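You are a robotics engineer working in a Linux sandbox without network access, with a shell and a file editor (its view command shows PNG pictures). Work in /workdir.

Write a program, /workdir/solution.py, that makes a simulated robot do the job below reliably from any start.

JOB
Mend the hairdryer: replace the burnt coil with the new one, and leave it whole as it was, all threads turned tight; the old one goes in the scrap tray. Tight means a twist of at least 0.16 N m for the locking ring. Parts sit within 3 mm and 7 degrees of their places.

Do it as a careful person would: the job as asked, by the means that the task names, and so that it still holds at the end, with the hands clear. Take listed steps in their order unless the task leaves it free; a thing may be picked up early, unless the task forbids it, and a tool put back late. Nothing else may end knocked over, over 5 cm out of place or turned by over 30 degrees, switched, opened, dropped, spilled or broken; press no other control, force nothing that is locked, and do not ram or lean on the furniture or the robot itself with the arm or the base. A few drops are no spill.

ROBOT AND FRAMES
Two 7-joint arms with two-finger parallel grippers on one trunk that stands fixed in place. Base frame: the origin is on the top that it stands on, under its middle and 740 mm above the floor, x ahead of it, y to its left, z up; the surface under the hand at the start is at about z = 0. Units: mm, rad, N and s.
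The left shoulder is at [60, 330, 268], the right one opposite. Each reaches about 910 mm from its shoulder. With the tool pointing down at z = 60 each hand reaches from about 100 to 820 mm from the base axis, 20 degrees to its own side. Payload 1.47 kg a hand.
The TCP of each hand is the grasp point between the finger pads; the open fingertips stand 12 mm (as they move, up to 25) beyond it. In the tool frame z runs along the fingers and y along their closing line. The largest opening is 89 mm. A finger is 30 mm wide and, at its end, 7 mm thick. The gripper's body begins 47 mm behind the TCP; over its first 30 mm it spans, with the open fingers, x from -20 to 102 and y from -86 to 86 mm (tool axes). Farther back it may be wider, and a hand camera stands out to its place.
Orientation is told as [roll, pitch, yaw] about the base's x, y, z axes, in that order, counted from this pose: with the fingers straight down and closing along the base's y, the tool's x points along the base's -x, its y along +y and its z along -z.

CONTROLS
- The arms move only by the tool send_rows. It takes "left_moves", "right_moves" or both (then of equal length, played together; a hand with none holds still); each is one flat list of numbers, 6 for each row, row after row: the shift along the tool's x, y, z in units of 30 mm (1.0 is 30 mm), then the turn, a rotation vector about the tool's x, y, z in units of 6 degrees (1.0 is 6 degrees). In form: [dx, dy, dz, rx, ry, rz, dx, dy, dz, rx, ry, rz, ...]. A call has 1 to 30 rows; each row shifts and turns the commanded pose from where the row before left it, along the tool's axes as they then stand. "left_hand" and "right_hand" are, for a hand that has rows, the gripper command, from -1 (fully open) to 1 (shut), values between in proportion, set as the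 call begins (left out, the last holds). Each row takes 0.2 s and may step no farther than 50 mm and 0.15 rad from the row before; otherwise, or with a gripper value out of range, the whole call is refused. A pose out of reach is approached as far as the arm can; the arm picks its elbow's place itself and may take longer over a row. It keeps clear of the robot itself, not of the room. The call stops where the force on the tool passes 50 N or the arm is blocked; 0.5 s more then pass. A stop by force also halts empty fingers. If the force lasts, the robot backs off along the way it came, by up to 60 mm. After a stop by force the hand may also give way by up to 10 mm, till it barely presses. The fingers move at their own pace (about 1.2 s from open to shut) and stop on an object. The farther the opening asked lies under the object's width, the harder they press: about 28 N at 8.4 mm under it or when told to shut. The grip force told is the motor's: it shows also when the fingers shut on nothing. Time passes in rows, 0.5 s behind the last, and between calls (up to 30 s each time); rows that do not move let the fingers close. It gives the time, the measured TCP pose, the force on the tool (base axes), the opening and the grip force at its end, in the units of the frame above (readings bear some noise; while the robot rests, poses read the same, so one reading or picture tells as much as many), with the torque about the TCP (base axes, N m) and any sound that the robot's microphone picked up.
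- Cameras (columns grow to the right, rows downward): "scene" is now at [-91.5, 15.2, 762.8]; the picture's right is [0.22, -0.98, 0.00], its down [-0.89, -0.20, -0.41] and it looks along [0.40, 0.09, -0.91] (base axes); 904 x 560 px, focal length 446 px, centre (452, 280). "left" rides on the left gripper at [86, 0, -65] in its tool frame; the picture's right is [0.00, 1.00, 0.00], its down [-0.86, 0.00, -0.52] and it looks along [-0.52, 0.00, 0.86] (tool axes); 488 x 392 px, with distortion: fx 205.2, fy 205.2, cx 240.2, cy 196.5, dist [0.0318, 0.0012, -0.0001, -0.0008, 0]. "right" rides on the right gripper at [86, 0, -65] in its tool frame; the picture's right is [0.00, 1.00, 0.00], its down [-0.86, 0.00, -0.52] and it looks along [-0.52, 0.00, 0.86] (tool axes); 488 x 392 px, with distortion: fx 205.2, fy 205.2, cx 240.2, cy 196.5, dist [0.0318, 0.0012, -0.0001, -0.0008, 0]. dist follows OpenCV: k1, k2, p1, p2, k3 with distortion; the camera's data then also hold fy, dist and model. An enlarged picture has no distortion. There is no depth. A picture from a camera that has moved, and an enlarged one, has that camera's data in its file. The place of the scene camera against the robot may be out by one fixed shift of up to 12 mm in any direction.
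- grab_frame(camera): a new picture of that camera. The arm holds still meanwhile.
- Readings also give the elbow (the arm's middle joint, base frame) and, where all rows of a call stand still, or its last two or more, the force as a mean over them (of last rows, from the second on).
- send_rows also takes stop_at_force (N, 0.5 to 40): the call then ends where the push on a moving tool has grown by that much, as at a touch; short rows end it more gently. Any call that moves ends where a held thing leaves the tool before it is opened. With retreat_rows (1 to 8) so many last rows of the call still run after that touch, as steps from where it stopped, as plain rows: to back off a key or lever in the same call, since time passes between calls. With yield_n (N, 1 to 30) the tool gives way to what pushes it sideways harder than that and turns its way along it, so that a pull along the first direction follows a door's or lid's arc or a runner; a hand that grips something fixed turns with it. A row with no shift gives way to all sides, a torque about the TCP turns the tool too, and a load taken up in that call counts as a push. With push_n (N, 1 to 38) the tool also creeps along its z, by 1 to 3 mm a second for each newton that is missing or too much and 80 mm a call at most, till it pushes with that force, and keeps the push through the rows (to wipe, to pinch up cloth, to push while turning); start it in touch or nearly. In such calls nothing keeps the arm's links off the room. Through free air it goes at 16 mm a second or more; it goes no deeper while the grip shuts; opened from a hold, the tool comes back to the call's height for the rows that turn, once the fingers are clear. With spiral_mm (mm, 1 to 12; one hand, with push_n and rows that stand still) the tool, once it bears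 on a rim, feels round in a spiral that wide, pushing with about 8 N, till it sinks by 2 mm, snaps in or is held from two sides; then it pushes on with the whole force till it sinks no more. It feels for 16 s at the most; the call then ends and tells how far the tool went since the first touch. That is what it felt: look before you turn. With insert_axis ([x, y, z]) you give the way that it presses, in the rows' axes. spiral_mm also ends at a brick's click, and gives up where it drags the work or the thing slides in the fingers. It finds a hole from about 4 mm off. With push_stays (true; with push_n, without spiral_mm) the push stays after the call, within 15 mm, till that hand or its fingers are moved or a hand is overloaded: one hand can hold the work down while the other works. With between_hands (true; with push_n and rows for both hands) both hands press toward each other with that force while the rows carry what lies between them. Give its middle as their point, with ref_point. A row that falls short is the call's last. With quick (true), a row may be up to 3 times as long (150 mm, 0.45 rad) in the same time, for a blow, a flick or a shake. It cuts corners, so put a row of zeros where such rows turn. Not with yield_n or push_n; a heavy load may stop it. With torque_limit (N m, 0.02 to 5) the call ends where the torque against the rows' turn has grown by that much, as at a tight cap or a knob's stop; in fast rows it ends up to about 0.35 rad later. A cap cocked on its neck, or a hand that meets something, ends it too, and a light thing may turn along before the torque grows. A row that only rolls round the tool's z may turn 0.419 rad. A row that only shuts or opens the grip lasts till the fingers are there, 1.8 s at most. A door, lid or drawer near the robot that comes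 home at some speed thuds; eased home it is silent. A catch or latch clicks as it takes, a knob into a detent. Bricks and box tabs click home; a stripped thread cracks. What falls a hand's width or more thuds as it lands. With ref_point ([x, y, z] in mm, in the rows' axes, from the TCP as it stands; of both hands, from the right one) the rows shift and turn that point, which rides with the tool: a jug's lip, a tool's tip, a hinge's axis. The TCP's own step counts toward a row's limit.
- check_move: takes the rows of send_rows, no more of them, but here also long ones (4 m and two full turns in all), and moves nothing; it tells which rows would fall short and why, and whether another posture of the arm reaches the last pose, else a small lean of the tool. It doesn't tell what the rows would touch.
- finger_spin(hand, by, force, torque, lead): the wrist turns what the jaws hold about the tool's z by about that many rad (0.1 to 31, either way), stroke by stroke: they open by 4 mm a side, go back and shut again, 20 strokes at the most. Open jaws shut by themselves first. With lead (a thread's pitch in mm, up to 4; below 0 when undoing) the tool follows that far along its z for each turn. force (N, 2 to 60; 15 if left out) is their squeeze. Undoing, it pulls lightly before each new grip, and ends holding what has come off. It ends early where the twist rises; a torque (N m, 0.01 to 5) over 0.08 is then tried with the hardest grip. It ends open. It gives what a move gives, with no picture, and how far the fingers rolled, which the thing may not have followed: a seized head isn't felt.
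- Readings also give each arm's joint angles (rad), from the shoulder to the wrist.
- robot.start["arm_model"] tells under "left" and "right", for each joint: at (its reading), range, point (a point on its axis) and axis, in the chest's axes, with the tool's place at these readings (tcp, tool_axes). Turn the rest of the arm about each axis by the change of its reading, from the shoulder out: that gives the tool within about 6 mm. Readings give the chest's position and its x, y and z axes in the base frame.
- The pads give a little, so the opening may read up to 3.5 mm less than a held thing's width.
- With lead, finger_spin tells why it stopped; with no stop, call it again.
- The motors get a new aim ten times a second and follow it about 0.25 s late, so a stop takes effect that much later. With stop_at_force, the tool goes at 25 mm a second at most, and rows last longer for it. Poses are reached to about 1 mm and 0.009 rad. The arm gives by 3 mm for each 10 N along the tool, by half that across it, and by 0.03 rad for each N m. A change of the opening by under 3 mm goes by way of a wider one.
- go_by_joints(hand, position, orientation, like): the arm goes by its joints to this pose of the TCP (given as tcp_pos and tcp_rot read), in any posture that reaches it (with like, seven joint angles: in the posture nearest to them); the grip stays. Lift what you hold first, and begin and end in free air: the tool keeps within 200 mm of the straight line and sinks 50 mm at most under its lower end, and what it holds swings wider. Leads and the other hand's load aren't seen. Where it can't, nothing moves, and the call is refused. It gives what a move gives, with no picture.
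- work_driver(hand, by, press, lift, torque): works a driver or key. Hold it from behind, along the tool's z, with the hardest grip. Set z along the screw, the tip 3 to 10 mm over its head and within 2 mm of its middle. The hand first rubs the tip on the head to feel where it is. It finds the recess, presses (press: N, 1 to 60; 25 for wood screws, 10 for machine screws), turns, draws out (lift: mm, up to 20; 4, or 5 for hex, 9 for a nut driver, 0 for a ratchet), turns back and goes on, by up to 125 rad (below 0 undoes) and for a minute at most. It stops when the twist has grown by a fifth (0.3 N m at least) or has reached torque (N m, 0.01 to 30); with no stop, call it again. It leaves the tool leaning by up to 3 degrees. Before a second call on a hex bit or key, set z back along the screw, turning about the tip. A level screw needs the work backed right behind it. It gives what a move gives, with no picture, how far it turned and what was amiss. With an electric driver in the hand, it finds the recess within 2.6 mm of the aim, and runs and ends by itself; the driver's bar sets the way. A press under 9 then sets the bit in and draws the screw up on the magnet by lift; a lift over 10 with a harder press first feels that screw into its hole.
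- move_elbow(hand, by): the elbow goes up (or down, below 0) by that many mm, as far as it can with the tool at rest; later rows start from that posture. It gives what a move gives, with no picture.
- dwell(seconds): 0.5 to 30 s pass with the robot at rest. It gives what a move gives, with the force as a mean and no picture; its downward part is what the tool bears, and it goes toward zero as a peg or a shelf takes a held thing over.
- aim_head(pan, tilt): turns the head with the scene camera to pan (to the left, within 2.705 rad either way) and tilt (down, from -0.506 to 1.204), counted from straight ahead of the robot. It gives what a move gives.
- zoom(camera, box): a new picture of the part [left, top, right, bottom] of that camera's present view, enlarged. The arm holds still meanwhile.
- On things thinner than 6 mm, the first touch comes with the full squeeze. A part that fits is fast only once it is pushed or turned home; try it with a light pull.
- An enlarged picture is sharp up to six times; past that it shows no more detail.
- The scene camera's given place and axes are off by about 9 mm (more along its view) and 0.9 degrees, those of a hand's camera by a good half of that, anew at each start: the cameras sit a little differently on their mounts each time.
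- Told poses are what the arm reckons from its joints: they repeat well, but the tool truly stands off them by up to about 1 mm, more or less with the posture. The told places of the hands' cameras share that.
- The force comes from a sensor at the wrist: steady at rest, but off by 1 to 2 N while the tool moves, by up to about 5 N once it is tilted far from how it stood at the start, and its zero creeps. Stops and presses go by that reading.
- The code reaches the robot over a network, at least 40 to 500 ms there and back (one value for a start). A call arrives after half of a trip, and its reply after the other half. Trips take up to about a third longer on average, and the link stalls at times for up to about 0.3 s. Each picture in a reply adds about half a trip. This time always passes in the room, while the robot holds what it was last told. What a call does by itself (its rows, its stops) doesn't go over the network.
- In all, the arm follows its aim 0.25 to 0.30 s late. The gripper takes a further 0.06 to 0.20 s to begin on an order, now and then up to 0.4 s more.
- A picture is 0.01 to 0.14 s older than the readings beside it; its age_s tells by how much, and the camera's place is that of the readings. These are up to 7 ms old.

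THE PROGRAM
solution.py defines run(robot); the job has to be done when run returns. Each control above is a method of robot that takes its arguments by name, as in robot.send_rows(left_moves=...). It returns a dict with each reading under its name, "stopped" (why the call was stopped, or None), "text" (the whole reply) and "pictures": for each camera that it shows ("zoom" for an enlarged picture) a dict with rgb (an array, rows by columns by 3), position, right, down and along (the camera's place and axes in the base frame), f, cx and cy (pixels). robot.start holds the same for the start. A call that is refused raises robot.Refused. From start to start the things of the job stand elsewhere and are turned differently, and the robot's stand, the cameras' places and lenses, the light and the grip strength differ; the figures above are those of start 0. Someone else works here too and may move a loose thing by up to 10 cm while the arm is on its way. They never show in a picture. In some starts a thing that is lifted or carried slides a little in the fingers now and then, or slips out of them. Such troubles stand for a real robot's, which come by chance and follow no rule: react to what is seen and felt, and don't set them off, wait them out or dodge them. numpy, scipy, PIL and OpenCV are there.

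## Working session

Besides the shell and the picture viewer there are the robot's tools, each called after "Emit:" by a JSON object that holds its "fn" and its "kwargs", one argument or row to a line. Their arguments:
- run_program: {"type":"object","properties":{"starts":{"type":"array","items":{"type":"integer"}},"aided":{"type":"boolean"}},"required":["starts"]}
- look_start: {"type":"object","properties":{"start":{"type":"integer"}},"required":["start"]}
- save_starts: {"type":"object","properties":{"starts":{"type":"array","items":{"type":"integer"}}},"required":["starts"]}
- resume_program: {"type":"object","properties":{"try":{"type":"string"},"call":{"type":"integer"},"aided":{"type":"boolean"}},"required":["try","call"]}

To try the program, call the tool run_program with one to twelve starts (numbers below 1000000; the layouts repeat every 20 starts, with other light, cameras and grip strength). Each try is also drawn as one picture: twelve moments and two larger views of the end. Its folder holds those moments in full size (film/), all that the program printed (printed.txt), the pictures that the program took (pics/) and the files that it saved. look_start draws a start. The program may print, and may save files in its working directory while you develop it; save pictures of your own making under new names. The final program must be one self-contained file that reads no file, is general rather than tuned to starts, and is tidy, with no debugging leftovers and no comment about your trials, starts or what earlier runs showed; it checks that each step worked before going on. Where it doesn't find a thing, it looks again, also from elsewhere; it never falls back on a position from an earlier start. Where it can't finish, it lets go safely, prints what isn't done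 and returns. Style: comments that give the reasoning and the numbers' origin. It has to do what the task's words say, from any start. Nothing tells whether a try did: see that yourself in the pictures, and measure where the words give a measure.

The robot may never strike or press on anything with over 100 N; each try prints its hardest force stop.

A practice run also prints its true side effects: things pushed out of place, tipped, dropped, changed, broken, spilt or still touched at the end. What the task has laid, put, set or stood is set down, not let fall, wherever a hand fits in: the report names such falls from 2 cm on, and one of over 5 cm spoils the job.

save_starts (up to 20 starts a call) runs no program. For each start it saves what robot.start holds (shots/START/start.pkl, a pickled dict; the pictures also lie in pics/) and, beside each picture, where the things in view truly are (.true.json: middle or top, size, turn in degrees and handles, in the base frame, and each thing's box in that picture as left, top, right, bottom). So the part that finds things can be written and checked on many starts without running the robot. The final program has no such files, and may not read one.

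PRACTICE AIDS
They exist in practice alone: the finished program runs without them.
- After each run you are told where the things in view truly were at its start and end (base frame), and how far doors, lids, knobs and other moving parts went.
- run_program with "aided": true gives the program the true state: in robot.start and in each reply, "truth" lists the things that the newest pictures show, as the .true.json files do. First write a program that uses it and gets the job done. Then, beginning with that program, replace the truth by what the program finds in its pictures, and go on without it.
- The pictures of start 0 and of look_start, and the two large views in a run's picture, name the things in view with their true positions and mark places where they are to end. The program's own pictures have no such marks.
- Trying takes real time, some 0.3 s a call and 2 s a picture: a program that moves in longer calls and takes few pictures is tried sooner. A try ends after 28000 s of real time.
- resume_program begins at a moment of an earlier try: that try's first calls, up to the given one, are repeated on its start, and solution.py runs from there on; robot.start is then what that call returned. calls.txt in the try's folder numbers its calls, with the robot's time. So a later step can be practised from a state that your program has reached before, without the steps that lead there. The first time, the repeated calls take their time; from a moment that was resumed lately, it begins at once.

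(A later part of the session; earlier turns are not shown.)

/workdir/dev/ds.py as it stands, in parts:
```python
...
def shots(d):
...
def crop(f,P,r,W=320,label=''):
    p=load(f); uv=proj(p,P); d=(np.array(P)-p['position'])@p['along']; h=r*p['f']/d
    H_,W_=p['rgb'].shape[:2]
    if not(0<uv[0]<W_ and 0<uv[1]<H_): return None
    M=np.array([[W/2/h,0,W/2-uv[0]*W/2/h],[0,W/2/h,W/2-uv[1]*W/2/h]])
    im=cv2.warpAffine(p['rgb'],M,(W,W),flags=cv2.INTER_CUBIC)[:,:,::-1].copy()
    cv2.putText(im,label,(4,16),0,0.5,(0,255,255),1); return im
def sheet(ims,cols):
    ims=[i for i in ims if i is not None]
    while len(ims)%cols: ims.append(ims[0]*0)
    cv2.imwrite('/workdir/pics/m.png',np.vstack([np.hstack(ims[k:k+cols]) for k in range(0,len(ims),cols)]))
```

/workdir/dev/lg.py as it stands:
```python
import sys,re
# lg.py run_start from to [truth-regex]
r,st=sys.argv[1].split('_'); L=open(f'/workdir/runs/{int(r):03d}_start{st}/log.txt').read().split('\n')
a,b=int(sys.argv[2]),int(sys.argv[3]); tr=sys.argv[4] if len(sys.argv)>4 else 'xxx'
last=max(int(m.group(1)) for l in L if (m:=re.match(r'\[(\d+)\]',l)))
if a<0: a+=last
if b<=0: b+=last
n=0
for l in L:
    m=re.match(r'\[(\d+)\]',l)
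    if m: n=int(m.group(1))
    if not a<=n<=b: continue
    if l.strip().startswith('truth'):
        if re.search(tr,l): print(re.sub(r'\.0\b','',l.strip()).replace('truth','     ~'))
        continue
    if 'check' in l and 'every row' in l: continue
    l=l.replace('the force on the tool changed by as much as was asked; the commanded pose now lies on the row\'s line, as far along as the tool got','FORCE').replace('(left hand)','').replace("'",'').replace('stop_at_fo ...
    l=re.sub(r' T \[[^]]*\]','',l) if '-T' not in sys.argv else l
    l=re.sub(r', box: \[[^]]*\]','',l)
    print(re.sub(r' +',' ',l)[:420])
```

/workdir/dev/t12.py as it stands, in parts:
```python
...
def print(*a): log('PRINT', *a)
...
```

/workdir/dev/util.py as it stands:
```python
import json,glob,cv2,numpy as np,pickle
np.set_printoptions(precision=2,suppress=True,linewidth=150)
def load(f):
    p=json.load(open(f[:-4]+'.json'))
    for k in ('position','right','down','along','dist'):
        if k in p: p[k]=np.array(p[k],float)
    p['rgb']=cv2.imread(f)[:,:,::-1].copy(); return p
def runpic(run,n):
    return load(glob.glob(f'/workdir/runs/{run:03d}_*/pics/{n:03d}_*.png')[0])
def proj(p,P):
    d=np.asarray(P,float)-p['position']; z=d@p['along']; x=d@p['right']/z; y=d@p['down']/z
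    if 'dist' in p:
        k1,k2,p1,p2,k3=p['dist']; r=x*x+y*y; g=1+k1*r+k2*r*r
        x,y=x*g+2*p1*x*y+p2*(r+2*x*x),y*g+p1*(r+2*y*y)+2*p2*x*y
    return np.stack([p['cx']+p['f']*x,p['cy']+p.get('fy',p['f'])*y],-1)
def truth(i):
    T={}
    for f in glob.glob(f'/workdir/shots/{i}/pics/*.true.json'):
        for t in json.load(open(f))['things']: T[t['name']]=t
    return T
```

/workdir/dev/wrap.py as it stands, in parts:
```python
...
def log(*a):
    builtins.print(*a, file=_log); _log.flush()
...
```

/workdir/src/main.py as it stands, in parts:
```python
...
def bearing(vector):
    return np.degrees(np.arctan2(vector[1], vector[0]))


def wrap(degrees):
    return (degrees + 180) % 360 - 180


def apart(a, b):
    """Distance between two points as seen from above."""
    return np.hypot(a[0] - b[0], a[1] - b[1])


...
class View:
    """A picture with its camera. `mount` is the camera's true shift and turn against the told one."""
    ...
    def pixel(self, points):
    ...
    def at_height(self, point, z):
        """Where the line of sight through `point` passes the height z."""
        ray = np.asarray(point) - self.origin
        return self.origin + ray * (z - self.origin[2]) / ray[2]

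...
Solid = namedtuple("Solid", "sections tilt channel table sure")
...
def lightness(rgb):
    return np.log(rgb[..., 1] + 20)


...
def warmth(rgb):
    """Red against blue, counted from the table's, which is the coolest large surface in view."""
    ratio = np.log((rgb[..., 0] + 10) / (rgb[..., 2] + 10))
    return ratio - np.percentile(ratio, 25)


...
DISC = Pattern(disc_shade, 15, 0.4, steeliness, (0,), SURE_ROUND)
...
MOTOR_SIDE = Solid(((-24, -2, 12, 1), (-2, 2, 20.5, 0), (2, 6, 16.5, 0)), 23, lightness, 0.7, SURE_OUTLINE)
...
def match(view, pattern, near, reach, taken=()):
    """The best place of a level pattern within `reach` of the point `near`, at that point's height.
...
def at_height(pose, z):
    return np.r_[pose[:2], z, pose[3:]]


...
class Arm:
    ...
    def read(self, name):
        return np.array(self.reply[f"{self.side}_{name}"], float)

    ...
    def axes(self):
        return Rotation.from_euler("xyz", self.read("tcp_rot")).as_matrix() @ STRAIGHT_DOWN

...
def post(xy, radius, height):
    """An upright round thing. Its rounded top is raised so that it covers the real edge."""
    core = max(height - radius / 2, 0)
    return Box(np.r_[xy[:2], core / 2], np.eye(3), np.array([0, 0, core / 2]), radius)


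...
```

Emit:
{"fn": "run_program", "kwargs": {
  "starts": [2,3,7,9,12,15],
  "aided": true
}}

```text
start 2: the program ran to its end; ended at 702 s after 536 calls; force stops 0; side effects: none; picture: runs/046_start2/film.png
truly, at the start (base frame, mm): coil middle [221.0, 133.0, 27.0], turned -88.0 degrees; rear shell middle [421.0, 244.0, 114.0], turned -135.0 degrees; locking ring middle [421.0, 244.0, 74.0], turned -135.0 degrees; scrap top [305.0, 16.0, 4.0], turned 150.0 degrees; leaflet middle [511.0, -63.0, 133.0], turned -132.0 degrees; scrap tray middle [305.0, 16.0, 15.0], turned 150.0 degrees; jam pot middle [456.0, 548.0, 18.0], turned -149.0 degrees
truly, at the end (base frame, mm): coil middle [221.0, 133.0, 27.0], turned -88.0 degrees; heat shield middle [421.0, 244.0, 77.0], turned -160.0 degrees; fan motor middle [608.0, 194.0, 13.0], turned -114.0 degrees; rear shell middle [472.0, 352.0, 39.0], turned -135.0 degrees; locking ring middle [472.0, 353.0, 9.0], turned -134.0 degrees; burnt coil middle [421.0, 244.0, 72.0], turned -135.0 degrees; scrap top [305.0, 16.0, 4.0], turned 150.0 degrees; leaflet middle [511.0, -63.0, 133.0], turned -132.0 degrees; scrap tray middle [305.0, 16.0, 15.0], turned 150.0 degrees

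start 3: the program ran to its end; ended at 868 s after 742 calls; force stops 0; side effects: none; picture: runs/046_start3/film.png
truly, at the start (base frame, mm): coil middle [278.0, 34.0, 27.0], turned 180.0 degrees; rear shell middle [385.0, 209.0, 114.0], turned -135.0 degrees; locking ring middle [385.0, 209.0, 74.0], turned -135.0 degrees; scrap top [166.0, -110.0, 4.0], turned -135.0 degrees; jam pot middle [421.0, 513.0, 18.0], turned -149.0 degrees; leaflet middle [588.0, -21.0, 133.0], turned -148.0 degrees; scrap tray middle [166.0, -110.0, 15.0], turned -135.0 degrees
truly, at the end (base frame, mm): coil middle [278.0, 34.0, 27.0], turned 180.0 degrees; heat shield middle [386.0, 208.0, 77.0], turned -58.0 degrees; fan motor middle [319.0, 301.0, 13.0], turned -153.0 degrees; fan wheel middle [501.0, 177.0, 8.0], turned -134.0 degrees; rear shell middle [440.0, 317.0, 39.0], turned -135.0 degrees; locking ring middle [439.0, 317.0, 9.0], turned -132.0 degrees; burnt coil middle [386.0, 208.0, 72.0], turned -134.0 degrees; scrap top [166.0, -110.0, 4.0], turned -135.0 degrees; leaflet middle [588.0, -21.0, 133.0], turned -148.0 degrees; jam pot middle [421.0, 513.0, 18.0], turned -149.0 degrees

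start 7: the program ran to its end; ended at 642 s after 396 calls; force stops 0; side effects: none; picture: runs/046_start7/film.png
truly, at the start (base frame, mm): coil middle [263.0, 186.0, 27.0], turned -51.0 degrees; rear shell middle [385.0, 209.0, 114.0], turned -135.0 degrees; locking ring middle [385.0, 209.0, 74.0], turned -135.0 degrees; scrap top [166.0, -110.0, 4.0], turned -135.0 degrees; leaflet middle [476.0, -91.0, 133.0], turned -132.0 degrees; jam pot middle [421.0, 513.0, 18.0], turned -149.0 degrees
truly, at the end (base frame, mm): coil middle [263.0, 186.0, 27.0], turned -51.0 degrees; heat shield middle [385.0, 208.0, 77.0], turned -116.0 degrees; fan motor middle [386.0, 208.0, 123.0], turned -103.0 degrees; fan wheel middle [386.0, 208.0, 138.0], turned -133.0 degrees; rear shell middle [455.0, 307.0, 39.0], turned -135.0 degrees; locking ring middle [455.0, 307.0, 9.0], turned -47.0 degrees; scrap top [166.0, -110.0, 4.0], turned -135.0 degrees; leaflet middle [476.0, -91.0, 133.0], turned -132.0 degrees; jam pot middle [421.0, 513.0, 18.0], turned -149.0 degrees; scrap tray middle [166.0, -110.0, 15.0], turned -135.0 degrees

start 9: the program ran to its end; ended at 241 s after 176 calls; force stops 0; side effects: none; picture: runs/046_start9/film.png
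truly, at the start (base frame, mm): coil middle [375.0, -10.0, 27.0], turned 11.0 degrees; rear shell middle [350.0, 173.0, 114.0], turned -135.0 degrees; locking ring middle [350.0, 173.0, 74.0], turned -135.0 degrees; scrap top [131.0, -145.0, 4.0], turned -135.0 degrees; leaflet middle [510.0, -178.0, 133.0], turned -135.0 degrees; scrap tray middle [131.0, -145.0, 15.0], turned -135.0 degrees; jam pot middle [385.0, 477.0, 18.0], turned -149.0 degrees
truly, at the end (base frame, mm): coil middle [375.0, -10.0, 27.0], turned 11.0 degrees; heat shield middle [350.0, 173.0, 77.0], turned -135.0 degrees; fan motor middle [350.0, 173.0, 123.0], turned -135.0 degrees; fan wheel middle [467.0, 146.0, 8.0], turned -136.0 degrees; rear shell middle [416.0, 274.0, 39.0], turned -135.0 degrees; locking ring middle [416.0, 274.0, 9.0], turned -134.0 degrees; scrap top [131.0, -145.0, 4.0], turned -135.0 degrees; scrap tray middle [131.0, -145.0, 15.0], turned -135.0 degrees; leaflet middle [510.0, -178.0, 133.0], turned -135.0 degrees

start 12: the program ran to its end; ended at 657 s after 616 calls; force stops 0; side effects: none; picture: runs/046_start12/film.png
truly, at the start (base frame, mm): coil middle [85.0, 58.0, 27.0], turned 129.0 degrees; rear shell middle [315.0, 209.0, 114.0], turned -135.0 degrees; locking ring middle [315.0, 209.0, 74.0], turned -135.0 degrees; scrap top [95.0, -110.0, 4.0], turned -135.0 degrees; leaflet middle [523.0, -37.0, 133.0], turned -148.0 degrees; jam pot middle [350.0, 513.0, 18.0], turned -149.0 degrees
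truly, at the end (base frame, mm): coil middle [85.0, 58.0, 27.0], turned 129.0 degrees; heat shield middle [314.0, 209.0, 77.0], turned -167.0 degrees; fan motor middle [274.0, 15.0, 13.0], turned 118.0 degrees; fan wheel middle [430.0, 178.0, 8.0], turned -135.0 degrees; rear shell middle [365.0, 318.0, 39.0], turned -135.0 degrees; locking ring middle [365.0, 318.0, 9.0], turned -132.0 degrees; burnt coil middle [315.0, 208.0, 72.0], turned -135.0 degrees; scrap top [95.0, -110.0, 4.0], turned -135.0 degrees; leaflet middle [523.0, -37.0, 133.0], turned -148.0 degrees

start 15: the program ran to its end; ended at 692 s after 411 calls; force stops 0; side effects: none; picture: runs/046_start15/film.png
truly, at the start (base frame, mm): coil middle [212.0, 197.0, 27.0], turned 174.0 degrees; rear shell middle [279.0, 102.0, 114.0], turned -135.0 degrees; locking ring middle [279.0, 102.0, 74.0], turned -135.0 degrees; scrap top [101.0, -111.0, 4.0], turned 135.0 degrees; leaflet middle [512.0, -43.0, 133.0], turned -118.0 degrees; jam pot middle [315.0, 407.0, 18.0], turned -149.0 degrees
truly, at the end (base frame, mm): coil middle [212.0, 197.0, 27.0], turned 174.0 degrees; heat shield middle [279.0, 102.0, 77.0], turned -148.0 degrees; fan motor middle [279.0, 102.0, 123.0], turned -138.0 degrees; fan wheel middle [279.0, 102.0, 138.0], turned -134.0 degrees; rear shell middle [346.0, 202.0, 39.0], turned -135.0 degrees; locking ring middle [346.0, 201.0, 9.0], turned -93.0 degrees; scrap top [101.0, -111.0, 4.0], turned 135.0 degrees; leaflet middle [512.0, -43.0, 133.0], turned -118.0 degrees; scrap tray middle [101.0, -111.0, 15.0], turned 135.0 degrees; jam pot middle [315.0, 407.0, 18.0], turned -149.0 degrees
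```

```bash
cd /workdir; for d in runs/046_*; do echo "== $d"; grep -h "^TEST\|^PRINT" $d/log.txt | grep -v "TEST   gap\|TEST . [io]" | cut -c6-210; done
```

```text
== runs/046_start12
 Once more: the shield with the motor slipped from the fingers.
  fell shield[314, 208, 77]t0  motor[315, 208, 123]t0  wheel[430, 178, 8]t0
  found [('shield with the motor', [316.0, 208.0, 49.0], False), ('fan', [430.0, 178.0, 0.0], False)] shield[314, 208, 77]t0  motor[315, 208, 123]t0  wheel[430, 178, 8]t0
drop shield with the motor at [341. 145. 160.] wide 4
 Once more: the shield with the motor slipped from the fingers.
  fell shield[342, 121, 21]t90  motor[274, 15, 13]t112  wheel[430, 178, 8]t0
  found [('heat shield', [341.0, 122.0, 0.0], True), ('motor', [370.0, 196.0, 0.0], True), ('fan', [430.0, 178.0, 0.0], False)] shield[342, 121, 21]t90  motor[274, 15, 13]t112  wheel[430, 178, 8]t0
 Once more: the jaws did not get hold of the motor.
  fell shield[314, 209, 77]t0  motor[274, 15, 13]t112  wheel[430, 178, 8]t0
  -> 439 s shield[314, 209, 77]t0  motor[274, 15, 13]t112  wheel[430, 178, 8]t0
FAILED the motor is not to be seen anywhere
== runs/046_start15
drop shield with the motor at [402. 202. 155.] wide 4
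 Once more: the shield with the motor slipped from the fingers.
  fell shield[398, 202, 28]t0  motor[399, 202, 74]t0  wheel[297, -56, 8]t0
  found [('shield with the motor', [400.0, 201.0, 0.0], False), ('fan', [297.0, -57.0, 0.0], False)] shield[398, 202, 28]t0  motor[399, 201, 74]t0  wheel[297, -56, 8]t0
  -> 187 s shield[279, 102, 77]t0  motor[279, 102, 123]t0  wheel[280, 102, 138]t0
drop shield with the motor at [415. 219. 128.] wide 4
 Once more: the shield with the motor slipped from the fingers.
  fell shield[414, 219, 28]t0  motor[414, 219, 74]t0  wheel[296, -56, 8]t0
  found [('shield with the motor', [415.0, 218.0, 0.0], False), ('fan', [296.0, -56.0, 0.0], False)] shield[414, 219, 28]t0  motor[414, 219, 74]t0  wheel[296, -56, 8]t0
  -> 188 s shield[279, 102, 77]t0  motor[279, 102, 123]t0  wheel[279, 102, 138]t0
== runs/046_start2
drop shield with the motor at [487. 245. 165.] wide 4
 Once more: the shield with the motor slipped from the fingers.
  fell shield[511, 241, 21]t90  motor[608, 194, 13]t112  wheel[352, 342, 8]t0
  found [('heat shield', [509.0, 241.0, 0.0], True), ('motor', [461.0, 220.0, 0.0], True), ('fan', [352.0, 342.0, 0.0], False)] shield[511, 241, 21]t90  motor[608, 194, 13]t112  wheel[352, 342, 8]t0
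  -> 476 s shield[421, 244, 77]t0  motor[608, 194, 13]t112  wheel[352, 342, 8]t0
FAILED the motor is not to be seen anywhere
== runs/046_start3
drop shield with the motor at [371. 237. 195.] wide 4
 Once more: the shield with the motor slipped from the fingers.
  fell shield[299, 269, 21]t90  motor[344, 325, 13]t112  wheel[502, 177, 8]t0
  found [('heat shield', [297.0, 269.0, 0.0], True), ('motor', [349.0, 309.0, 0.0], True), ('fan', [501.0, 178.0, 0.0], False)] shield[299, 269, 21]t90  motor[344, 325, 13]t112  wheel[502, 177, 8]t0
  -> 265 s shield[386, 208, 77]t0  motor[386, 208, 123]t0  wheel[386, 208, 138]t0
drop shield with the motor at [364. 250. 185.] wide 4
 Once more: the shield with the motor slipped from the fingers.
  fell shield[355, 279, 21]t90  motor[230, 392, 13]t112  wheel[501, 177, 8]t0
  found [('heat shield', [354.0, 280.0, 0.0], True), ('motor', [246.0, 400.0, 0.0], True), ('fan', [501.0, 177.0, 0.0], False)] shield[355, 279, 21]t90  motor[230, 392, 13]t112  wheel[501, 177, 8]t0
  -> 372 s shield[386, 208, 77]t180  motor[319, 301, 13]t112  wheel[501, 177, 8]t0
FAILED the motor is not to be seen anywhere
== runs/046_start7
drop shield with the motor at [578. 261.  95.] wide 4
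 Once more: the shield with the motor slipped from the fingers.
  fell shield[575, 259, 28]t0  motor[575, 258, 74]t0  wheel[335, 318, 8]t0
  found [('shield with the motor', [575.0, 259.0, 0.0], False), ('fan', [335.0, 318.0, 0.0], False)] shield[575, 258, 28]t0  motor[575, 258, 74]t0  wheel[335, 318, 8]t0
  -> 174 s shield[386, 209, 77]t0  motor[386, 209, 123]t0  wheel[386, 209, 138]t0
drop shield with the motor at [532. 240.  95.] wide 4
 Once more: the shield with the motor slipped from the fingers.
  fell shield[515, 230, 28]t0  motor[515, 230, 74]t0  wheel[335, 317, 8]t0
  found [('shield with the motor', [516.0, 230.0, 0.0], False), ('fan', [335.0, 318.0, 0.0], False)] shield[515, 230, 28]t0  motor[516, 229, 74]t0  wheel[335, 317, 8]t0
  -> 172 s shield[385, 208, 77]t0  motor[386, 208, 123]t0  wheel[386, 208, 138]t0
== runs/046_start9
  -> 25 s shield[350, 173, 77]t0  motor[350, 173, 123]t0  wheel[467, 146, 8]t0
FAILED the shield with the motor is out of reach
```

```bash
cd /workdir && python3 dev/lg.py 46_9 135 176 | cut -c1-210 | awk '!/check/ || n++<6' | tail -32; for s in 2 3 12; do echo == $s; python3 dev/lg.py 46_$s 1 2000 motor | grep -B3 "MOTOR_SIDE" | grep "MOTOR_SIDE\|~\|zoom" | awk '/zoom/{z=$1" "$NF} /~/{t=$4$5$6} /MOTOR_SIDE/{print z,t,$3,$4,$5,$6,$7,$8}' | grep -v scene | head -24; done
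```

```text
[152] check hover/go/can_follow left hand would fall short: row 23, 24 (row 23: the arm would meet the other arm; short by 7.0 mm and 0.0 rad; no clear posture reaches the last pose from here;
[153] check hover/go/can_follow left hand would fall short: row 27 (row 27: the arm would meet the other arm; short by 21.0 mm and 0.0 rad; no clear posture reaches the last pose from here; it
[169] hover/go/send_rows n=28 t=234.7 [ 365.4 -166. 222.1] [ -0.1 0.1 -123.5] F [0.0, 0.5, 0.1] gap 61.9 0.1 
[170] zoom find/look_for/zoom {left}
 match DISC 0.43 [ 240.49 -130.53 81. ] 0
[172] hover/go/send_rows n=16 t=238.8 [246.5 79.9 220.8] [ 0. 0.3 126.8] F [-0.2, 0.3, -0.3] gap 61.9 0.1 
[173] zoom find/look_for/zoom {left}
 match DISC 0.68 [266.35 72.06 81. ] 0
[174] line_up/set_gap/send_rows n=1 {g: -0.46} t=240.4 [246.5 79.9 220.9] [ 0. 0.3 126.8] F [-0.3, 0.4, -0.1] gap 64.8 0.1 
TEST -> 25 s shield[350, 173, 77]t0 motor[350, 173, 123]t0 wheel[467, 146, 8]t0
Traceback (most recent call last):
 File "solution.py", line 1520, in run
 try: _test(Dropper(Spy(robot)))
 ~~~~~^^^^^^^^^^^^^^^^^^^^^
 File "solution.py", line 1513, in _test
 log(TEST, k, out, robot.left); job.persist(job.set_aside, STACK)
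 ~~~~~~~~~~~^^^^^^^^^^^^^^^^^^^^^^
 File "solution.py", line 1166, in persist
 if work(whole):
 ~~~~^^^^^^^
 File "solution.py", line 1177, in set_aside
 self.carry(bench.find([part], [bench.feet[part]]), bench.free_spots(part))
 ~~~~~~~~~~^^^^^^^^^^^^^^^^^^^^^^^^^^^^^^^^^^^^^^^^^^^^^^^^^^^^^^^^^^^^^^^^
 File "solution.py", line 1206, in carry
 self.take(part, *(self.line_up(part) if upright else self.line_up_toppled(part)))
 ~~~~~~~~~~~~^^^^^^
 File "solution.py", line 1219, in line_up
 raise Trouble(f"the {part.name} is out of reach")
<run_path>.Trouble: the shield with the motor is out of reach

TEST FAILED the shield with the motor is out of reach

== 2
[198] {left} [608,194,13] 0.73 [550.3 211.75 19.5 ] 258
[202] {left} [608,194,13] 0.68 [470.01 218.72 19.5 ] 132
[211] {left} [608,194,13] 0.67 [552.9 135.73 19.5 ] 129
[220] {left} [608,194,13] 0.59 [350.39 343.1 19.5 ] 327
[220] {left} [608,194,13] 0.66 [87.58 24.97 19.5 ] 270
[220] {left} [608,194,13] 0.67 [371.02 34.61 19.5 ] 219
[220] {left} [608,194,13] 0.75 [592.01 198.3 19.5 ] 174
[220] {left} [608,194,13] 0.60 [ 4.46 290.13 19.5 ]
[220] {left} [608,194,13] 0.72 [350.76 332.35 19.5 ] 189
[220] {left} [608,194,13] 0.76 [465.76 261.99 19.5 ] 213
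[220] {left} [608,194,13] 0.65 [97. -5.51 19.5 ] 180
[220] {left} [608,194,13] 0.65 [ 313.46 -162.58 19.5 ]
[220] {left} [608,194,13] 0.55 [ 533.61 -215.32 19.5 ]
[220] {left} [608,194,13] 0.70 [133.03 544.53 19.5 ] 129
[220] {left} [608,194,13] 0.61 [228.7 471.64 19.5 ] 9
[220] {left} [608,194,13] 0.44 [445.71 502.5 19.5 ] 105
[245] {left} [608,194,13] 0.69 [ 309.34 -182.91 19.5 ]
[254] {left} [608,194,13] 0.61 [439.32 203.13 19.5 ] 132
[263] {left} [608,194,13] 0.76 [465.58 216.77 19.5 ] 135
[267] {left} [608,194,13] 0.75 [461.99 219.94 19.5 ] 135
[271] {left} [608,194,13] 0.74 [461.39 220.26 19.5 ] 135
[355] {left} [608,194,13] 0.71 [459.43 219.02 19.5 ] 135
[377] {left} [608,194,13] 0.65 [281.69 -41.29 19.5 ] 60
[381] {left} [608,194,13] 0.69 [592.82 194.36 19.5 ] 183
== 3
[201] {left} [344,325,13] 0.74 [350.45 307.86 19.5 ] 294
[205] {left} [344,325,13] 0.82 [348.88 308.94 19.5 ] 288
[209] {left} [344,325,13] 0.82 [349.18 308.97 19.5 ] 288
[297] {left} [344,325,13] 0.82 [349.39 310.2 19.5 ] 288
[425] {left} [230,392,13] 0.79 [246.39 398.16 19.5 ] 9
[429] {left} [230,392,13] 0.88 [245.17 399.76 19.5 ] 24
[433] {left} [230,392,13] 0.87 [245.51 399.8 19.5 ] 24
[528] {left} [230,392,13] 0.80 [245.69 397.52 19.5 ] 15
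[532] {left} [230,392,13] 0.87 [245.24 399.76 19.5 ] 24
[536] {left} [230,392,13] 0.87 [245.47 399.76 19.5 ] 24
[556] {left} [319,301,13] 0.70 [187.25 214.37 19.5 ] 447
[581] {left} [319,301,13] 0.61 [332.21 316.59 19.5 ] 243
[587] {left} [319,301,13] 0.57 [402.84 168.9 19.5 ] 138
[593] {left} [319,301,13] 0.69 [179.04 -48.04 19.5 ] 228
[599] {left} [319,301,13] 0.64 [301.65 301.58 19.5 ] 333
[621] {left} [319,301,13] 0.69 [178.87 -47.75 19.5 ] 228
[631] {left} [319,301,13] 0.69 [ 366.18 -113.68 19.5 ]
[637] {left} [319,301,13] 0.71 [ 76.82 -16.66 19.5 ]
[643] {left} [319,301,13] 0.58 [419.58 190. 19.5 ] 141
[666] {left} [319,301,13] 0.58 [403.7 168.71 19.5 ] 138
[672] {left} [319,301,13] 0.63 [328.57 316.98 19.5 ] 249
[678] {left} [319,301,13] 0.54 [ 73.12 411.13 19.5 ]
[684] {left} [319,301,13] 0.55 [ -9.72 530.58 19.5 ]
[690] {left} [319,301,13] 0.50 [310.25 339.17 19.5 ] 273
== 12
[227] {left} [274,15,13] 0.58 [347. 183.28 19.5 ] 138
[236] {left} [274,15,13] 0.73 [287.25 109.75 19.5 ] 132
[240] {left} [274,15,13] 0.85 [288.79 24.14 19.5 ] 27
[244] {left} [274,15,13] 0.68 [260.37 77.66 19.5 ] 135
[253] {left} [274,15,13] 0.74 [370.89 195.39 19.5 ] 135
[257] {left} [274,15,13] 0.73 [354.46 181.94 19.5 ] 135
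[257] {left} [274,15,13] 0.64 [86.26 10.25 19.5 ] 183
[257] {left} [274,15,13] 0.72 [418.04 173.27 19.5 ] 174
[257] {left} [274,15,13] 0.72 [418.05 173.27 19.5 ] 174
[257] {left} [274,15,13] 0.67 [ 15.86 375.7 19.5 ]
[257] {left} [274,15,13] 0.65 [352.73 221.46 19.5 ] 159
[257] {left} [274,15,13] 0.30 [440.46 291.54 19.5 ] 270
[257] {left} [274,15,13] 0.62 [161.78 -99.93 19.5 ] 189
[257] {left} [274,15,13] 0.65 [ 405.24 -165.83 19.5 ]
[257] {left} [274,15,13] 0.61 [ 514.61 -148.34 19.5 ]
[257] {left} [274,15,13] 0.71 [ 98.24 514.22 19.5 ]
[257] {left} [274,15,13] 0.58 [234.65 489.37 19.5 ] 18
[257] {left} [274,15,13] 0.48 [656. 668.73 19.5 ] 126
[282] {left} [274,15,13] 0.73 [289.17 23.22 19.5 ] 39
[286] {left} [274,15,13] 0.68 [259.78 76.65 19.5 ] 135
[295] {left} [274,15,13] 0.74 [370.18 195.43 19.5 ] 135
[299] {left} [274,15,13] 0.73 [368.61 195.71 19.5 ] 135
[303] {left} [274,15,13] 0.74 [369.97 195.88 19.5 ] 135
[364] {left} [274,15,13] 0.73 [369.63 196.08 19.5 ] 135
```

```bash
cd /workdir && python3 - <<'EOF'
exec(open('/workdir/dev/ds.py').read())
ims=[]
for d in ('046_start2','046_start3','046_start12','044_start64'):
    k=0
    for s in shots(d):
        T=s['truth']
        if s['f'] and 'fan motor' in T and T['fan motor'][2]>30 and s['cam']=='left' and 'toppled/zoom' in s['ctx']:
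            im=crop(s['f'],T['fan motor'][0],60,200,f"{d[-2:]} {s['n']} {s['match'][0].split()[2] if s['match'] else ''}")
            if im is not None: ims.append(im)
print(len(ims))
S={s['n']:s for s in shots('046_start9')}
for n in sorted(S):
    s=S[n]
    if n>125 and 'fan motor' in s['truth'] and len(ims)<48:
        im=crop(s['f'],s['truth']['fan motor'][0],40,200,f"9 {n} {s['match'][0].split()[2] if s['match'] else ''}")
        if im is not None: ims.append(im)
sheet(ims[:48],8)
EOF
python3 dev/lg.py 46_9 108 136 | grep -v check | cut -c1-150 | grep -v "scan_for" | head -30
```

```text
79
[108] set_aside/put/send_rows n=4 t=196.3 [415.8 273.3 124.7] [ 0.3 0.3 151.6] F [-0.5, 0.2, -0.4] gap 73.5 0.2 
[109] zoom set_aside/look_for/zoom {left}
 match GRILLE 0.84 [416.6 273.54 78. ] 0
[111] hover/go/send_rows n=7 t=198.7 [349.5 173.6 191.2] [ 0.1 0. 151.3] F [0.0, 0.1, -0.3] gap 73.5 0.2 
[112] zoom find/look_for/zoom {left}
 match HUB 0.70 [349.94 173.47 145. ] 0
[113] line_up/set_gap/send_rows n=1 {g: -0.39} t=200.1 [349.3 173.6 191. ] [ 0.1 0.1 151.3] F [-0.3, 0.3, -0.2] gap 61.6 0.1 
[115] approach/go/send_rows n=1 t=201.1 [349.3 173.6 191. ] [ 0.1 0.1 151.3] F [-0.5, 0.2, -0.2] gap 61.6 0.1 
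[117] zoom line_up/look_for/zoom {left}
 match HUB 0.70 [350.07 173.42 145. ] 0
[118] _test/take/send_rows n=1 t=202.1 [350.3 173.7 183.2] [ 0.1 0.1 151.8] F [0.1, 0.7, -0.2] gap 61.6 0.1 
[119] _test/take/send_rows n=6 {saf: 5} t=204.0 [350.2 173.4 154.2] [ 0.1 0. 151.8] F [-0.1, 0.3, -0.4] gap 61.6 0.0 
[120] take/set_gap/send_rows n=1 {g: 0.39} t=205.4 [350.1 173.4 154.1] [ 0.1 0. 151.8] F [-0.4, 0.3, -0.4] gap 36.9 19.1 
[121] _test/take/send_rows n=4 {saf: 12} t=206.9 [350.3 173.5 175.3] [ 0.1 0.1 151.8] F [-0.1, 0.3, -0.4] gap 36.9 19.4 
[123] approach/go/send_rows n=13 t=210.2 [466.8 146. 48.2] [ -0.1 0.2 151.8] F [-0.2, 0.4, -0.5] gap 36.9 19.2 
[125] put/lower/send_rows n=9 {saf: 4} t=212.9 [467.1 145.7 24.5] [ -0.1 0.2 151.8] F [-0.4, 0.5, 0.5] gap 36.9 19.3 STOP stopped in row 9 : FORCE 
[126] put/set_gap/send_rows n=1 {g: -0.39} t=214.2 [467. 145.7 24.4] [ -0.1 0.2 151.8] F [-0.3, 0.1, -0.5] gap 61.9 0.0 
[127] _test/put/send_rows n=3 t=215.6 [467.2 146.1 61.5] [ -0.1 0.1 151.3] F [-0.3, 0.2, -0.5] gap 61.9 0.1 
[128] zoom _test/look_for/zoom {left}
 match HUB 0.76 [467.22 146.09 15. ] 0
TEST 0 out 59.34507585113185
[130] hover/go/send_rows n=8 t=218.1 [350.1 173.3 175.7] [ -0.1 0.1 151.3] F [-0.3, 0.0, -0.1] gap 61.9 0.0 
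[131] zoom find/look_for/zoom {left}
 match DISC 0.60 [350.71 172.81 130. ] 0
[133] travel/go/send_rows n=16 t=222.2 [371. 399.7 350.2] [ -0.5 -0.2 -134.8] F [-0.2, 0.5, -0.3] gap 61.9 0.0 
[134] find/places/head_looks n=0 {pan: 0.22, tilt: 1.15} t=223.3 [371.1 399.4 350.3] [ -0.5 -0.2 -134.9] F [-0.3, 0.2, -0.5] gap 61.9 0.0 
[135] grab_frame places/head_looks/picture {scene}
 match DISC 0.34 [205.04 60.6 81. ] 0
```

View /workdir/pics/m.png

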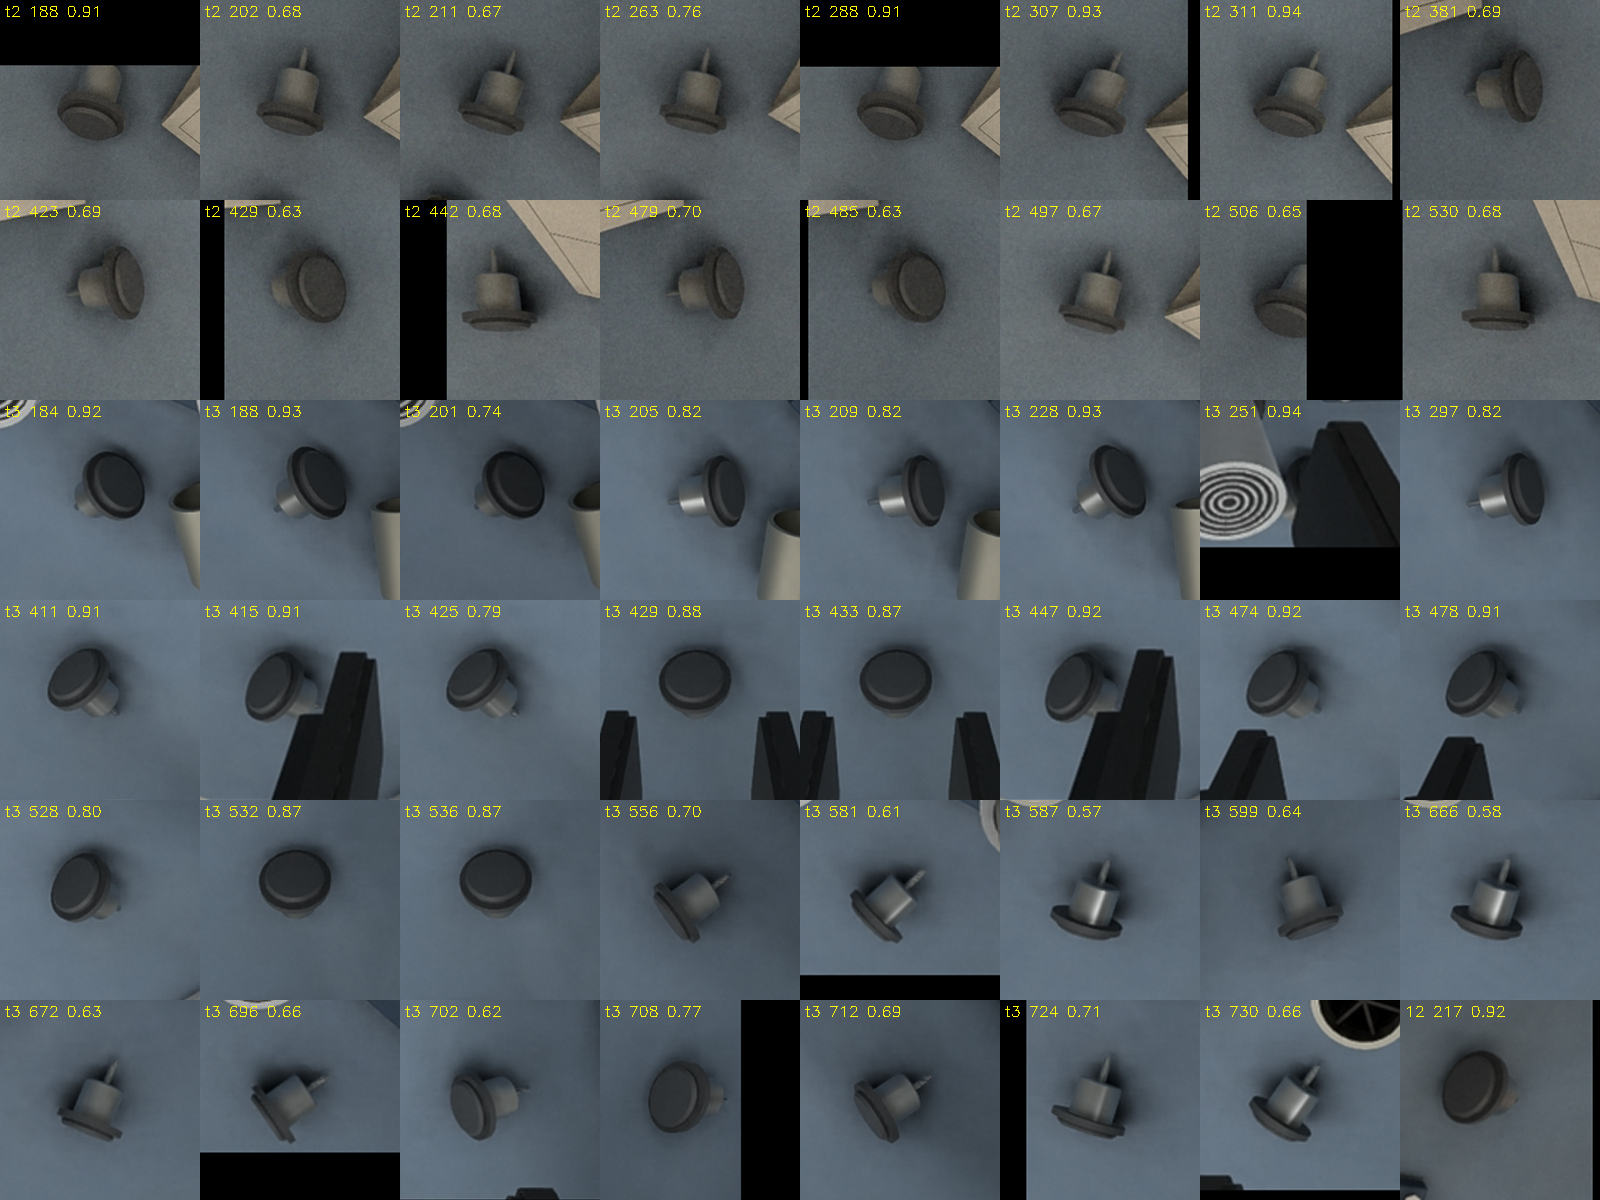

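```bash
cd /workdir && cat > dev/e7.py <<'EOF'
exec(open('dev/ds.py').read()); exec(open('src/main.py').read())
import sys
data=[]
for d in ('046_start2','046_start3','046_start12','044_start64'):
    L=[]
    for s in shots(d):
        T=s['truth']
        if s['f'] and 'fan motor' in T and T['fan motor'][2]>30 and ('toppled/zoom' in s['ctx'] or 'scan' in s['ctx']):
            v=View(load(s['f']),np.zeros(6)); c=T['fan motor'][0]; uv=v.pixel(c)
            if (uv>50).all() and (uv<v.size-50).all(): L.append((d[-2:],s['n'],s['cam'],v,c,T))
    data+=L[::max(len(L)//9,1)]
def boxes(T):
    return [post(T[k][0],30,T[k][0][2]*2) for k in T if k in('rear shell','heat shield','burnt coil','fan wheel','coil')]
def mix(k):
    def f(rgb):
        l=lightness(rgb); return np.maximum(np.clip(warmth(rgb),0,0.2)/0.2, np.clip((np.median(l)-l-0.15)*k,0,1))*0.3
    return f
def cr(c): return lambda rgb: np.clip(warmth(rgb),0.03,c)*0.3/c
S=((-40,-24,2,1),(-24,-2,12,1),(-2,2,20.5,1),(2,6,16.5,1))
V={'old':MOTOR_SIDE,'cream':Solid(S,23,creaminess,0,.7),'c15':Solid(S,23,cr(.15),0,.7),'c15ns':Solid(S[1:],23,cr(.15),0,.7)}
for k in sys.argv[1:]:
    out=[]
    for d,n,cam,v,c,T in data:
        P=np.r_[c[:2],19.5]
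        h=match(v,V[k],P,25); g=match(v,V[k],v.at_height(v.origin+v.axes@np.r_[(v.size/2-v.centre)/v.focal,1],19.5),110,boxes(T)+[post(c,45,40)])
        out.append(f"{d}{cam[0]}{n}:{h.score:.2f}/{g.score:.2f} d{apart(h.point,c):.0f} a{wrap(h.angle-bearing(h.point-c)):.0f}")
    print(k,' | '.join(out))
EOF
(python3 dev/e7.py old cream & python3 dev/e7.py c15 c15ns; wait) 2>&1 | cut -c1-1500
python3 - <<'EOF'
exec(open('/workdir/dev/ds.py').read())
ims=[]
for d in ('046_start9','046_start7','046_start15','046_start12','046_start3','044_start64'):
    k=0
    for s in shots(d):
        T=s['truth']
        if s['f'] and 'fan motor' in T and T['fan motor'][0][2]>120 and s['cam']=='left' and s['match'] and 'DISC' in s['match'][0] and '130.' in s['match'][0] and k<4:
            im=crop(s['f'],T['fan motor'][0]+[0,0,7],28,200,f"{d[-2:]} {s['n']} {s['match'][0].split()[2]}")
            if im is not None: ims.append(im); k+=1
sheet(ims[:24],8)
EOF
```

```text
old t2l202:0.69/0.78 d8 a-158 | t2s227:0.75/0.76 d21 a-29 | t2l263:0.58/0.79 d14 a-157 | t2l311:0.73/0.67 d13 a-132 | t2s365:0.74/0.72 d21 a-26 | t2s402:0.74/0.75 d14 a-5 | t2l423:0.68/0.65 d18 a-18 | t2s449:0.74/0.75 d33 a-30 | t2l479:0.70/0.64 d19 a138 | t2l497:0.62/0.66 d16 a-142 | t3l184:0.85/0.73 d19 a-11 | t3l205:0.82/0.71 d18 a-8 | t3l297:0.82/0.57 d17 a-10 | t3l425:0.79/0.53 d20 a-3 | t3l447:0.72/0.69 d21 a-123 | t3l528:0.80/0.70 d19 a-5 | t3l556:0.65/0.69 d13 a-154 | t3l587:0.55/0.71 d14 a151 | t3l672:0.64/0.58 d17 a-167 | t3l724:0.58/0.71 d15 a149 | 12l217:0.86/0.72 d24 a4 | 12l240:0.86/0.73 d24 a7 | 12s263:0.55/0.72 d21 a148 | 12l286:0.73/0.71 d23 a2 | 12s410:0.54/0.73 d21 a148 | 12l438:0.72/0.68 d24 a1 | 12s465:0.56/0.75 d16 a150 | 12s516:0.50/0.72 d24 a163 | 12l544:0.73/0.67 d23 a-0 | 64l17:0.79/0.71 d24 a9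 | 64l21:0.64/0.70 d25 a23 | 64l25:0.65/0.71 d25 a23 | 64l32:0.79/0.70 d25 a9 | 64l36:0.83/0.80 d25 a12 | 64l40:0.82/0.78 d25 a13 | 64l50:0.65/0.71 d25 a25 | 64l92:0.84/0.70 d25 a13 | 64l111:0.87/0.70 d20 a22 | 64l115:0.84/0.65 d23 a13
cream t2l202:0.84/0.47 d10 a15 | t2s227:0.89/0.49 d15 a-35 | t2l263:0.83/0.51 d9 a5 | t2l311:0.84/0.37 d11 a13 | t2s365:0.89/0.59 d15 a-35 | t2s402:0.89/0.49 d12 a6 | t2l423:0.85/0.50 d18 a-22 | t2s449:0.88/0.58 d26 a-49 | t2l479:0.85/0.47 d18 a-22 | t2l497:0.83/0.51 d10 a6 | t3l184:0.79/0.67 d16 a-6 | t3l205:0.78/0.42 d16 a-5 | t3l297:0.76/0.23 d15 a-7 | t3l425:0.78/0.13 d19 a-6 | t3l447:0.70/0.45 d12 a104 | t3l528:0.81/0.38 d17 a-2 | t3l556:0.80/0.42 d15 a3 | t3l587:0.75/0.76 d16 a10 | t3l672:0.78/0.26 d14 a-2 | t3l724:0.79/0.79 d14 a10 | 12l217:0.85/0.58 d22 a6 | 12l240:0.85/0.69 d22 a7 | 12s263:0.86/0.79 d3 a-22 | 12l286:0.82/0.76 d22 a8 | 12s410:0.86/0.79 d3 a-21 | 12l438:0.83/0.75 d22 a8 | 12s465:0.85/0.79 d5 a44 | 12s516:0.85/0.78 d7 a-47 | 12l544:0.82/0.75 d21 a8 | 64l17:0.78/0.66 d23 a12 | 64l21:0.79/0.43 d22 a9 | 64l25:0.79/0.43 d23 a8 | 64l32:0.78/0.61 d23 a12 | 64l36:0.80/0.63 d23 a17 | 64l40:0.79/0.61 d23 a15 | 64l50:0.79/0.48 d23 a9 | 64l92:0.80/0.63 d23 a17 | 64l111:0.84/0.58 d19 a26 | 64l115:0.81/0.48 d23 a14
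c15 t2l202:0.90/0.40 d10 a15 | t2s227:0.92/0.48 d15 a-31 | t2l263:0.89/0.51 d9 a6 | t2l311:0.90/0.39 d11 a14 | t2s365:0.92/0.57 d15 a-31 | t2s402:0.93/0.46 d12 a6 | t2l423:0.92/0.48 d18 a-22 | t2s449:0.92/0.46 d26 a-49 | t2l479:0.90/0.48 d18 a-21 | t2l497:0.89/0.52 d10 a7 | t3l184:0.86/0.58 d16 a-6 | t3l205:0.86/0.45 d16 a-6 | t3l297:0.84/0.21 d15 a-8 | t3l425:0.86/0.14 d19 a-5 | t3l447:0.74/0.46 d12 a105 | t3l528:0.88/0.40 d17 a-1 | t3l556:0.85/0.46 d15 a5 | t3l587:0.79/0.76 d16 a12 | t3l672:0.84/0.22 d14 a-1 | t3l724:0.84/0.77 d13 a7 | 12l217:0.92/0.58 d22 a6 | 12l240:0.91/0.68 d22 a7 | 12s263:0.89/0.75 d3 a-22 | 12l286:0.88/0.77 d22 a8 | 12s410:0.89/0.75 d3 a-22 | 12l438:0.89/0.77 d22 a9 | 12s465:0.88/0.76 d5 a44 | 12s516:0.88/0.75 d7 a-47 | 12l544:0.89/0.76 d21 a8 | 64l17:0.84/0.66 d23 a12 | 64l21:0.84/0.39 d22 a8 | 64l25:0.84/0.38 d22 a8 | 64l32:0.84/0.60 d23 a13 | 64l36:0.86/0.62 d23 a17 | 64l40:0.86/0.62 d23 a17 | 64l50:0.84/0.49 d23 a8 | 64l92:0.86/0.62 d23 a17 | 64l111:0.90/0.57 d19 a26 | 64l115:0.87/0.41 d23 a14
c15ns t2l202:0.87/0.37 d10 a14 | t2s227:0.92/0.45 d15 a-31 | t2l263:0.87/0.50 d9 a5 | t2l311:0.88/0.39 d11 a14 | t2s365:0.92/0.57 d15 a-31 | t2s402:0.93/0.46 d12 a6 | t2l423:0.91/0.48 d18 a-22 | t2s449:0.92/0.46 d26 a-49 | t2l479:0.91/0.48 d18 a-22 | t2l497:0.87/0.51 d10 a4 | t3l184:0.87/0.60 d16 a-9 | t3l205:0.85/0.44 d16 a-8 | t3l297:0.84/0.21 d15 a-9 | t3l425:0.85/0.17 d19 a-6 | t3l447:0.75/0.46 d12 a105 | t3l528:0.88/0.40 d17 a-1 | t3l556:0.82/0.46 d15 a5 | t3l587:0.77/0.78 d16 a15 | t3l672:0.81/0.24 d14 a-2 | t3l724:0.83/0.81 d14 a15 | 12l217:0.92/0.58 d22 a6 | 12l240:0.91/0.69 d22 a7 | 12s263:0.86/0.74 d3 a-21 | 12l286:0.87/0.77 d21 a10 | 12s410:0.86/0.75 d3 a-21 | 12l438:0.87/0.77 d21 a10 | 12s465:0.85/0.75 d5 a44 | 12s516:0.85/0.74 d6 a-43 | 12l544:0.87/0.76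 d21 a10 | 64l17:0.84/0.64 d22 a12 | 64l21:0.81/0.41 d22 a8 | 64l25:0.81/0.41 d22 a7 | 64l32:0.84/0.64 d23 a11 | 64l36:0.86/0.65 d23 a17 | 64l40:0.86/0.65 d23 a17 | 64l50:0.81/0.49 d23 a7 | 64l92:0.87/0.65 d23 a17 | 64l111:0.90/0.55 d19 a26 | 64l115:0.88/0.23 d23 a14
```

View /workdir/pics/m.png

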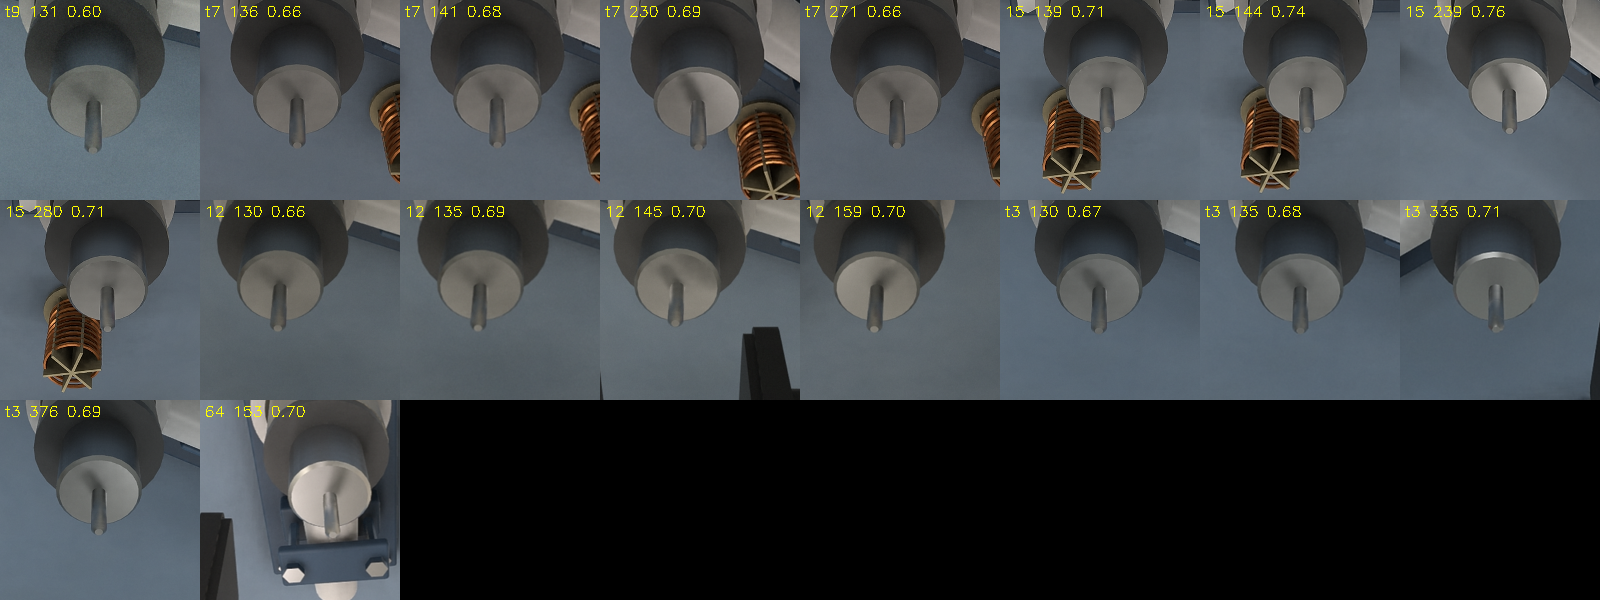

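```bash
cd /workdir && cat > dev/e8.py <<'EOF'
exec(open('dev/ds.py').read()); exec(open('src/main.py').read())
import sys
pos={'in':[], 'out':[], 'scene':[]};neg=[]; negin=[]
for d in ('040_start9','040_start7','037_start8','046_start9','046_start7','046_start15','046_start12','046_start3','044_start64'):
    for s in shots(d):
        T=s['truth']
        if not s['f'] or 'fan motor' not in T or T['fan motor'][2]>3: continue
        c=T['fan motor'][0]
        if 'fan wheel' not in T or np.linalg.norm(T['fan wheel'][0]-c)<125: continue
        v=View(load(s['f']),np.zeros(6)); P=c+[0,0,7.]; uv=v.pixel(P)
        if (uv<60).any() or (uv>v.size-60).any(): continue
        pos['scene' if s['cam']=='scene' else 'in' if c[2]>120 and v.origin[2]<260 else 'out'].append((v,P))
for d in ('040_start3','040_start8','039_start64','046_start2'):
    for s in shots(d)[14::4]:
        if not s['f'] or s['cam']!='left' or 'fan motor' not in s['truth'] or s['truth']['fan motor'][2]<30: continue
        v=View(load(s['f']),np.zeros(6))
        for z in (81,30):
            if v.origin[2]<z+150: continue
            neg.append((v,v.at_height(v.origin+v.axes@np.r_[(v.size/2-v.centre)/v.focal,1],z)))
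print({k:len(x) for k,x in pos.items()},len(neg))
def ch(k,c):
    def f(rgb):
        a=np.log(rgb[...,:2].min(-1)+20); l=a+k*(a-np.log(rgb[...,2]+20)); return np.clip(l-cv2.GaussianBlur(l,(0,0),7),-c,c)
    return f
for k,c in eval(sys.argv[1]):
    p=DISC._replace(channel=ch(k,c))
    print(k,c,*[f"{n} {np.percentile([match(v,p,P,15).score for v,P in x],[0,10,50])}" for n,x in pos.items()],'neg',np.percentile([match(v,p,P,90).score for v,P in neg],[50,90,100]))
EOF
(python3 dev/e8.py "[(0,.15),(1,.15),(2,.15)]" & python3 dev/e8.py "[(3,.15),(2,.1),(5,.3)]"; wait)
```

```text
{'in': 19, 'out': 83, 'scene': 15} 110
3 0.15 in [0.55 0.65 0.86] out [0.39 0.78 0.87] scene [0.18 0.19 0.26] neg [0.49 0.64 0.79]
2 0.1 in [0.59 0.66 0.85] out [0.35 0.77 0.86] scene [0.17 0.18 0.23] neg [0.47 0.62 0.77]
5 0.3 in [0.47 0.63 0.84] out [0.43 0.79 0.85] scene [0.19 0.21 0.28] neg [0.51 0.65 0.79]
{'in': 19, 'out': 83, 'scene': 15} 110
0 0.15 in [0.59 0.61 0.71] out [0.36 0.73 0.89] scene [0.1  0.13 0.16] neg [0.48 0.59 0.8 ]
1 0.15 in [0.62 0.66 0.82] out [0.37 0.78 0.9 ] scene [0.17 0.18 0.2 ] neg [0.49 0.61 0.79]
2 0.15 in [0.6  0.67 0.85] out [0.38 0.8  0.89] scene [0.18 0.19 0.26] neg [0.49 0.62 0.78]
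```

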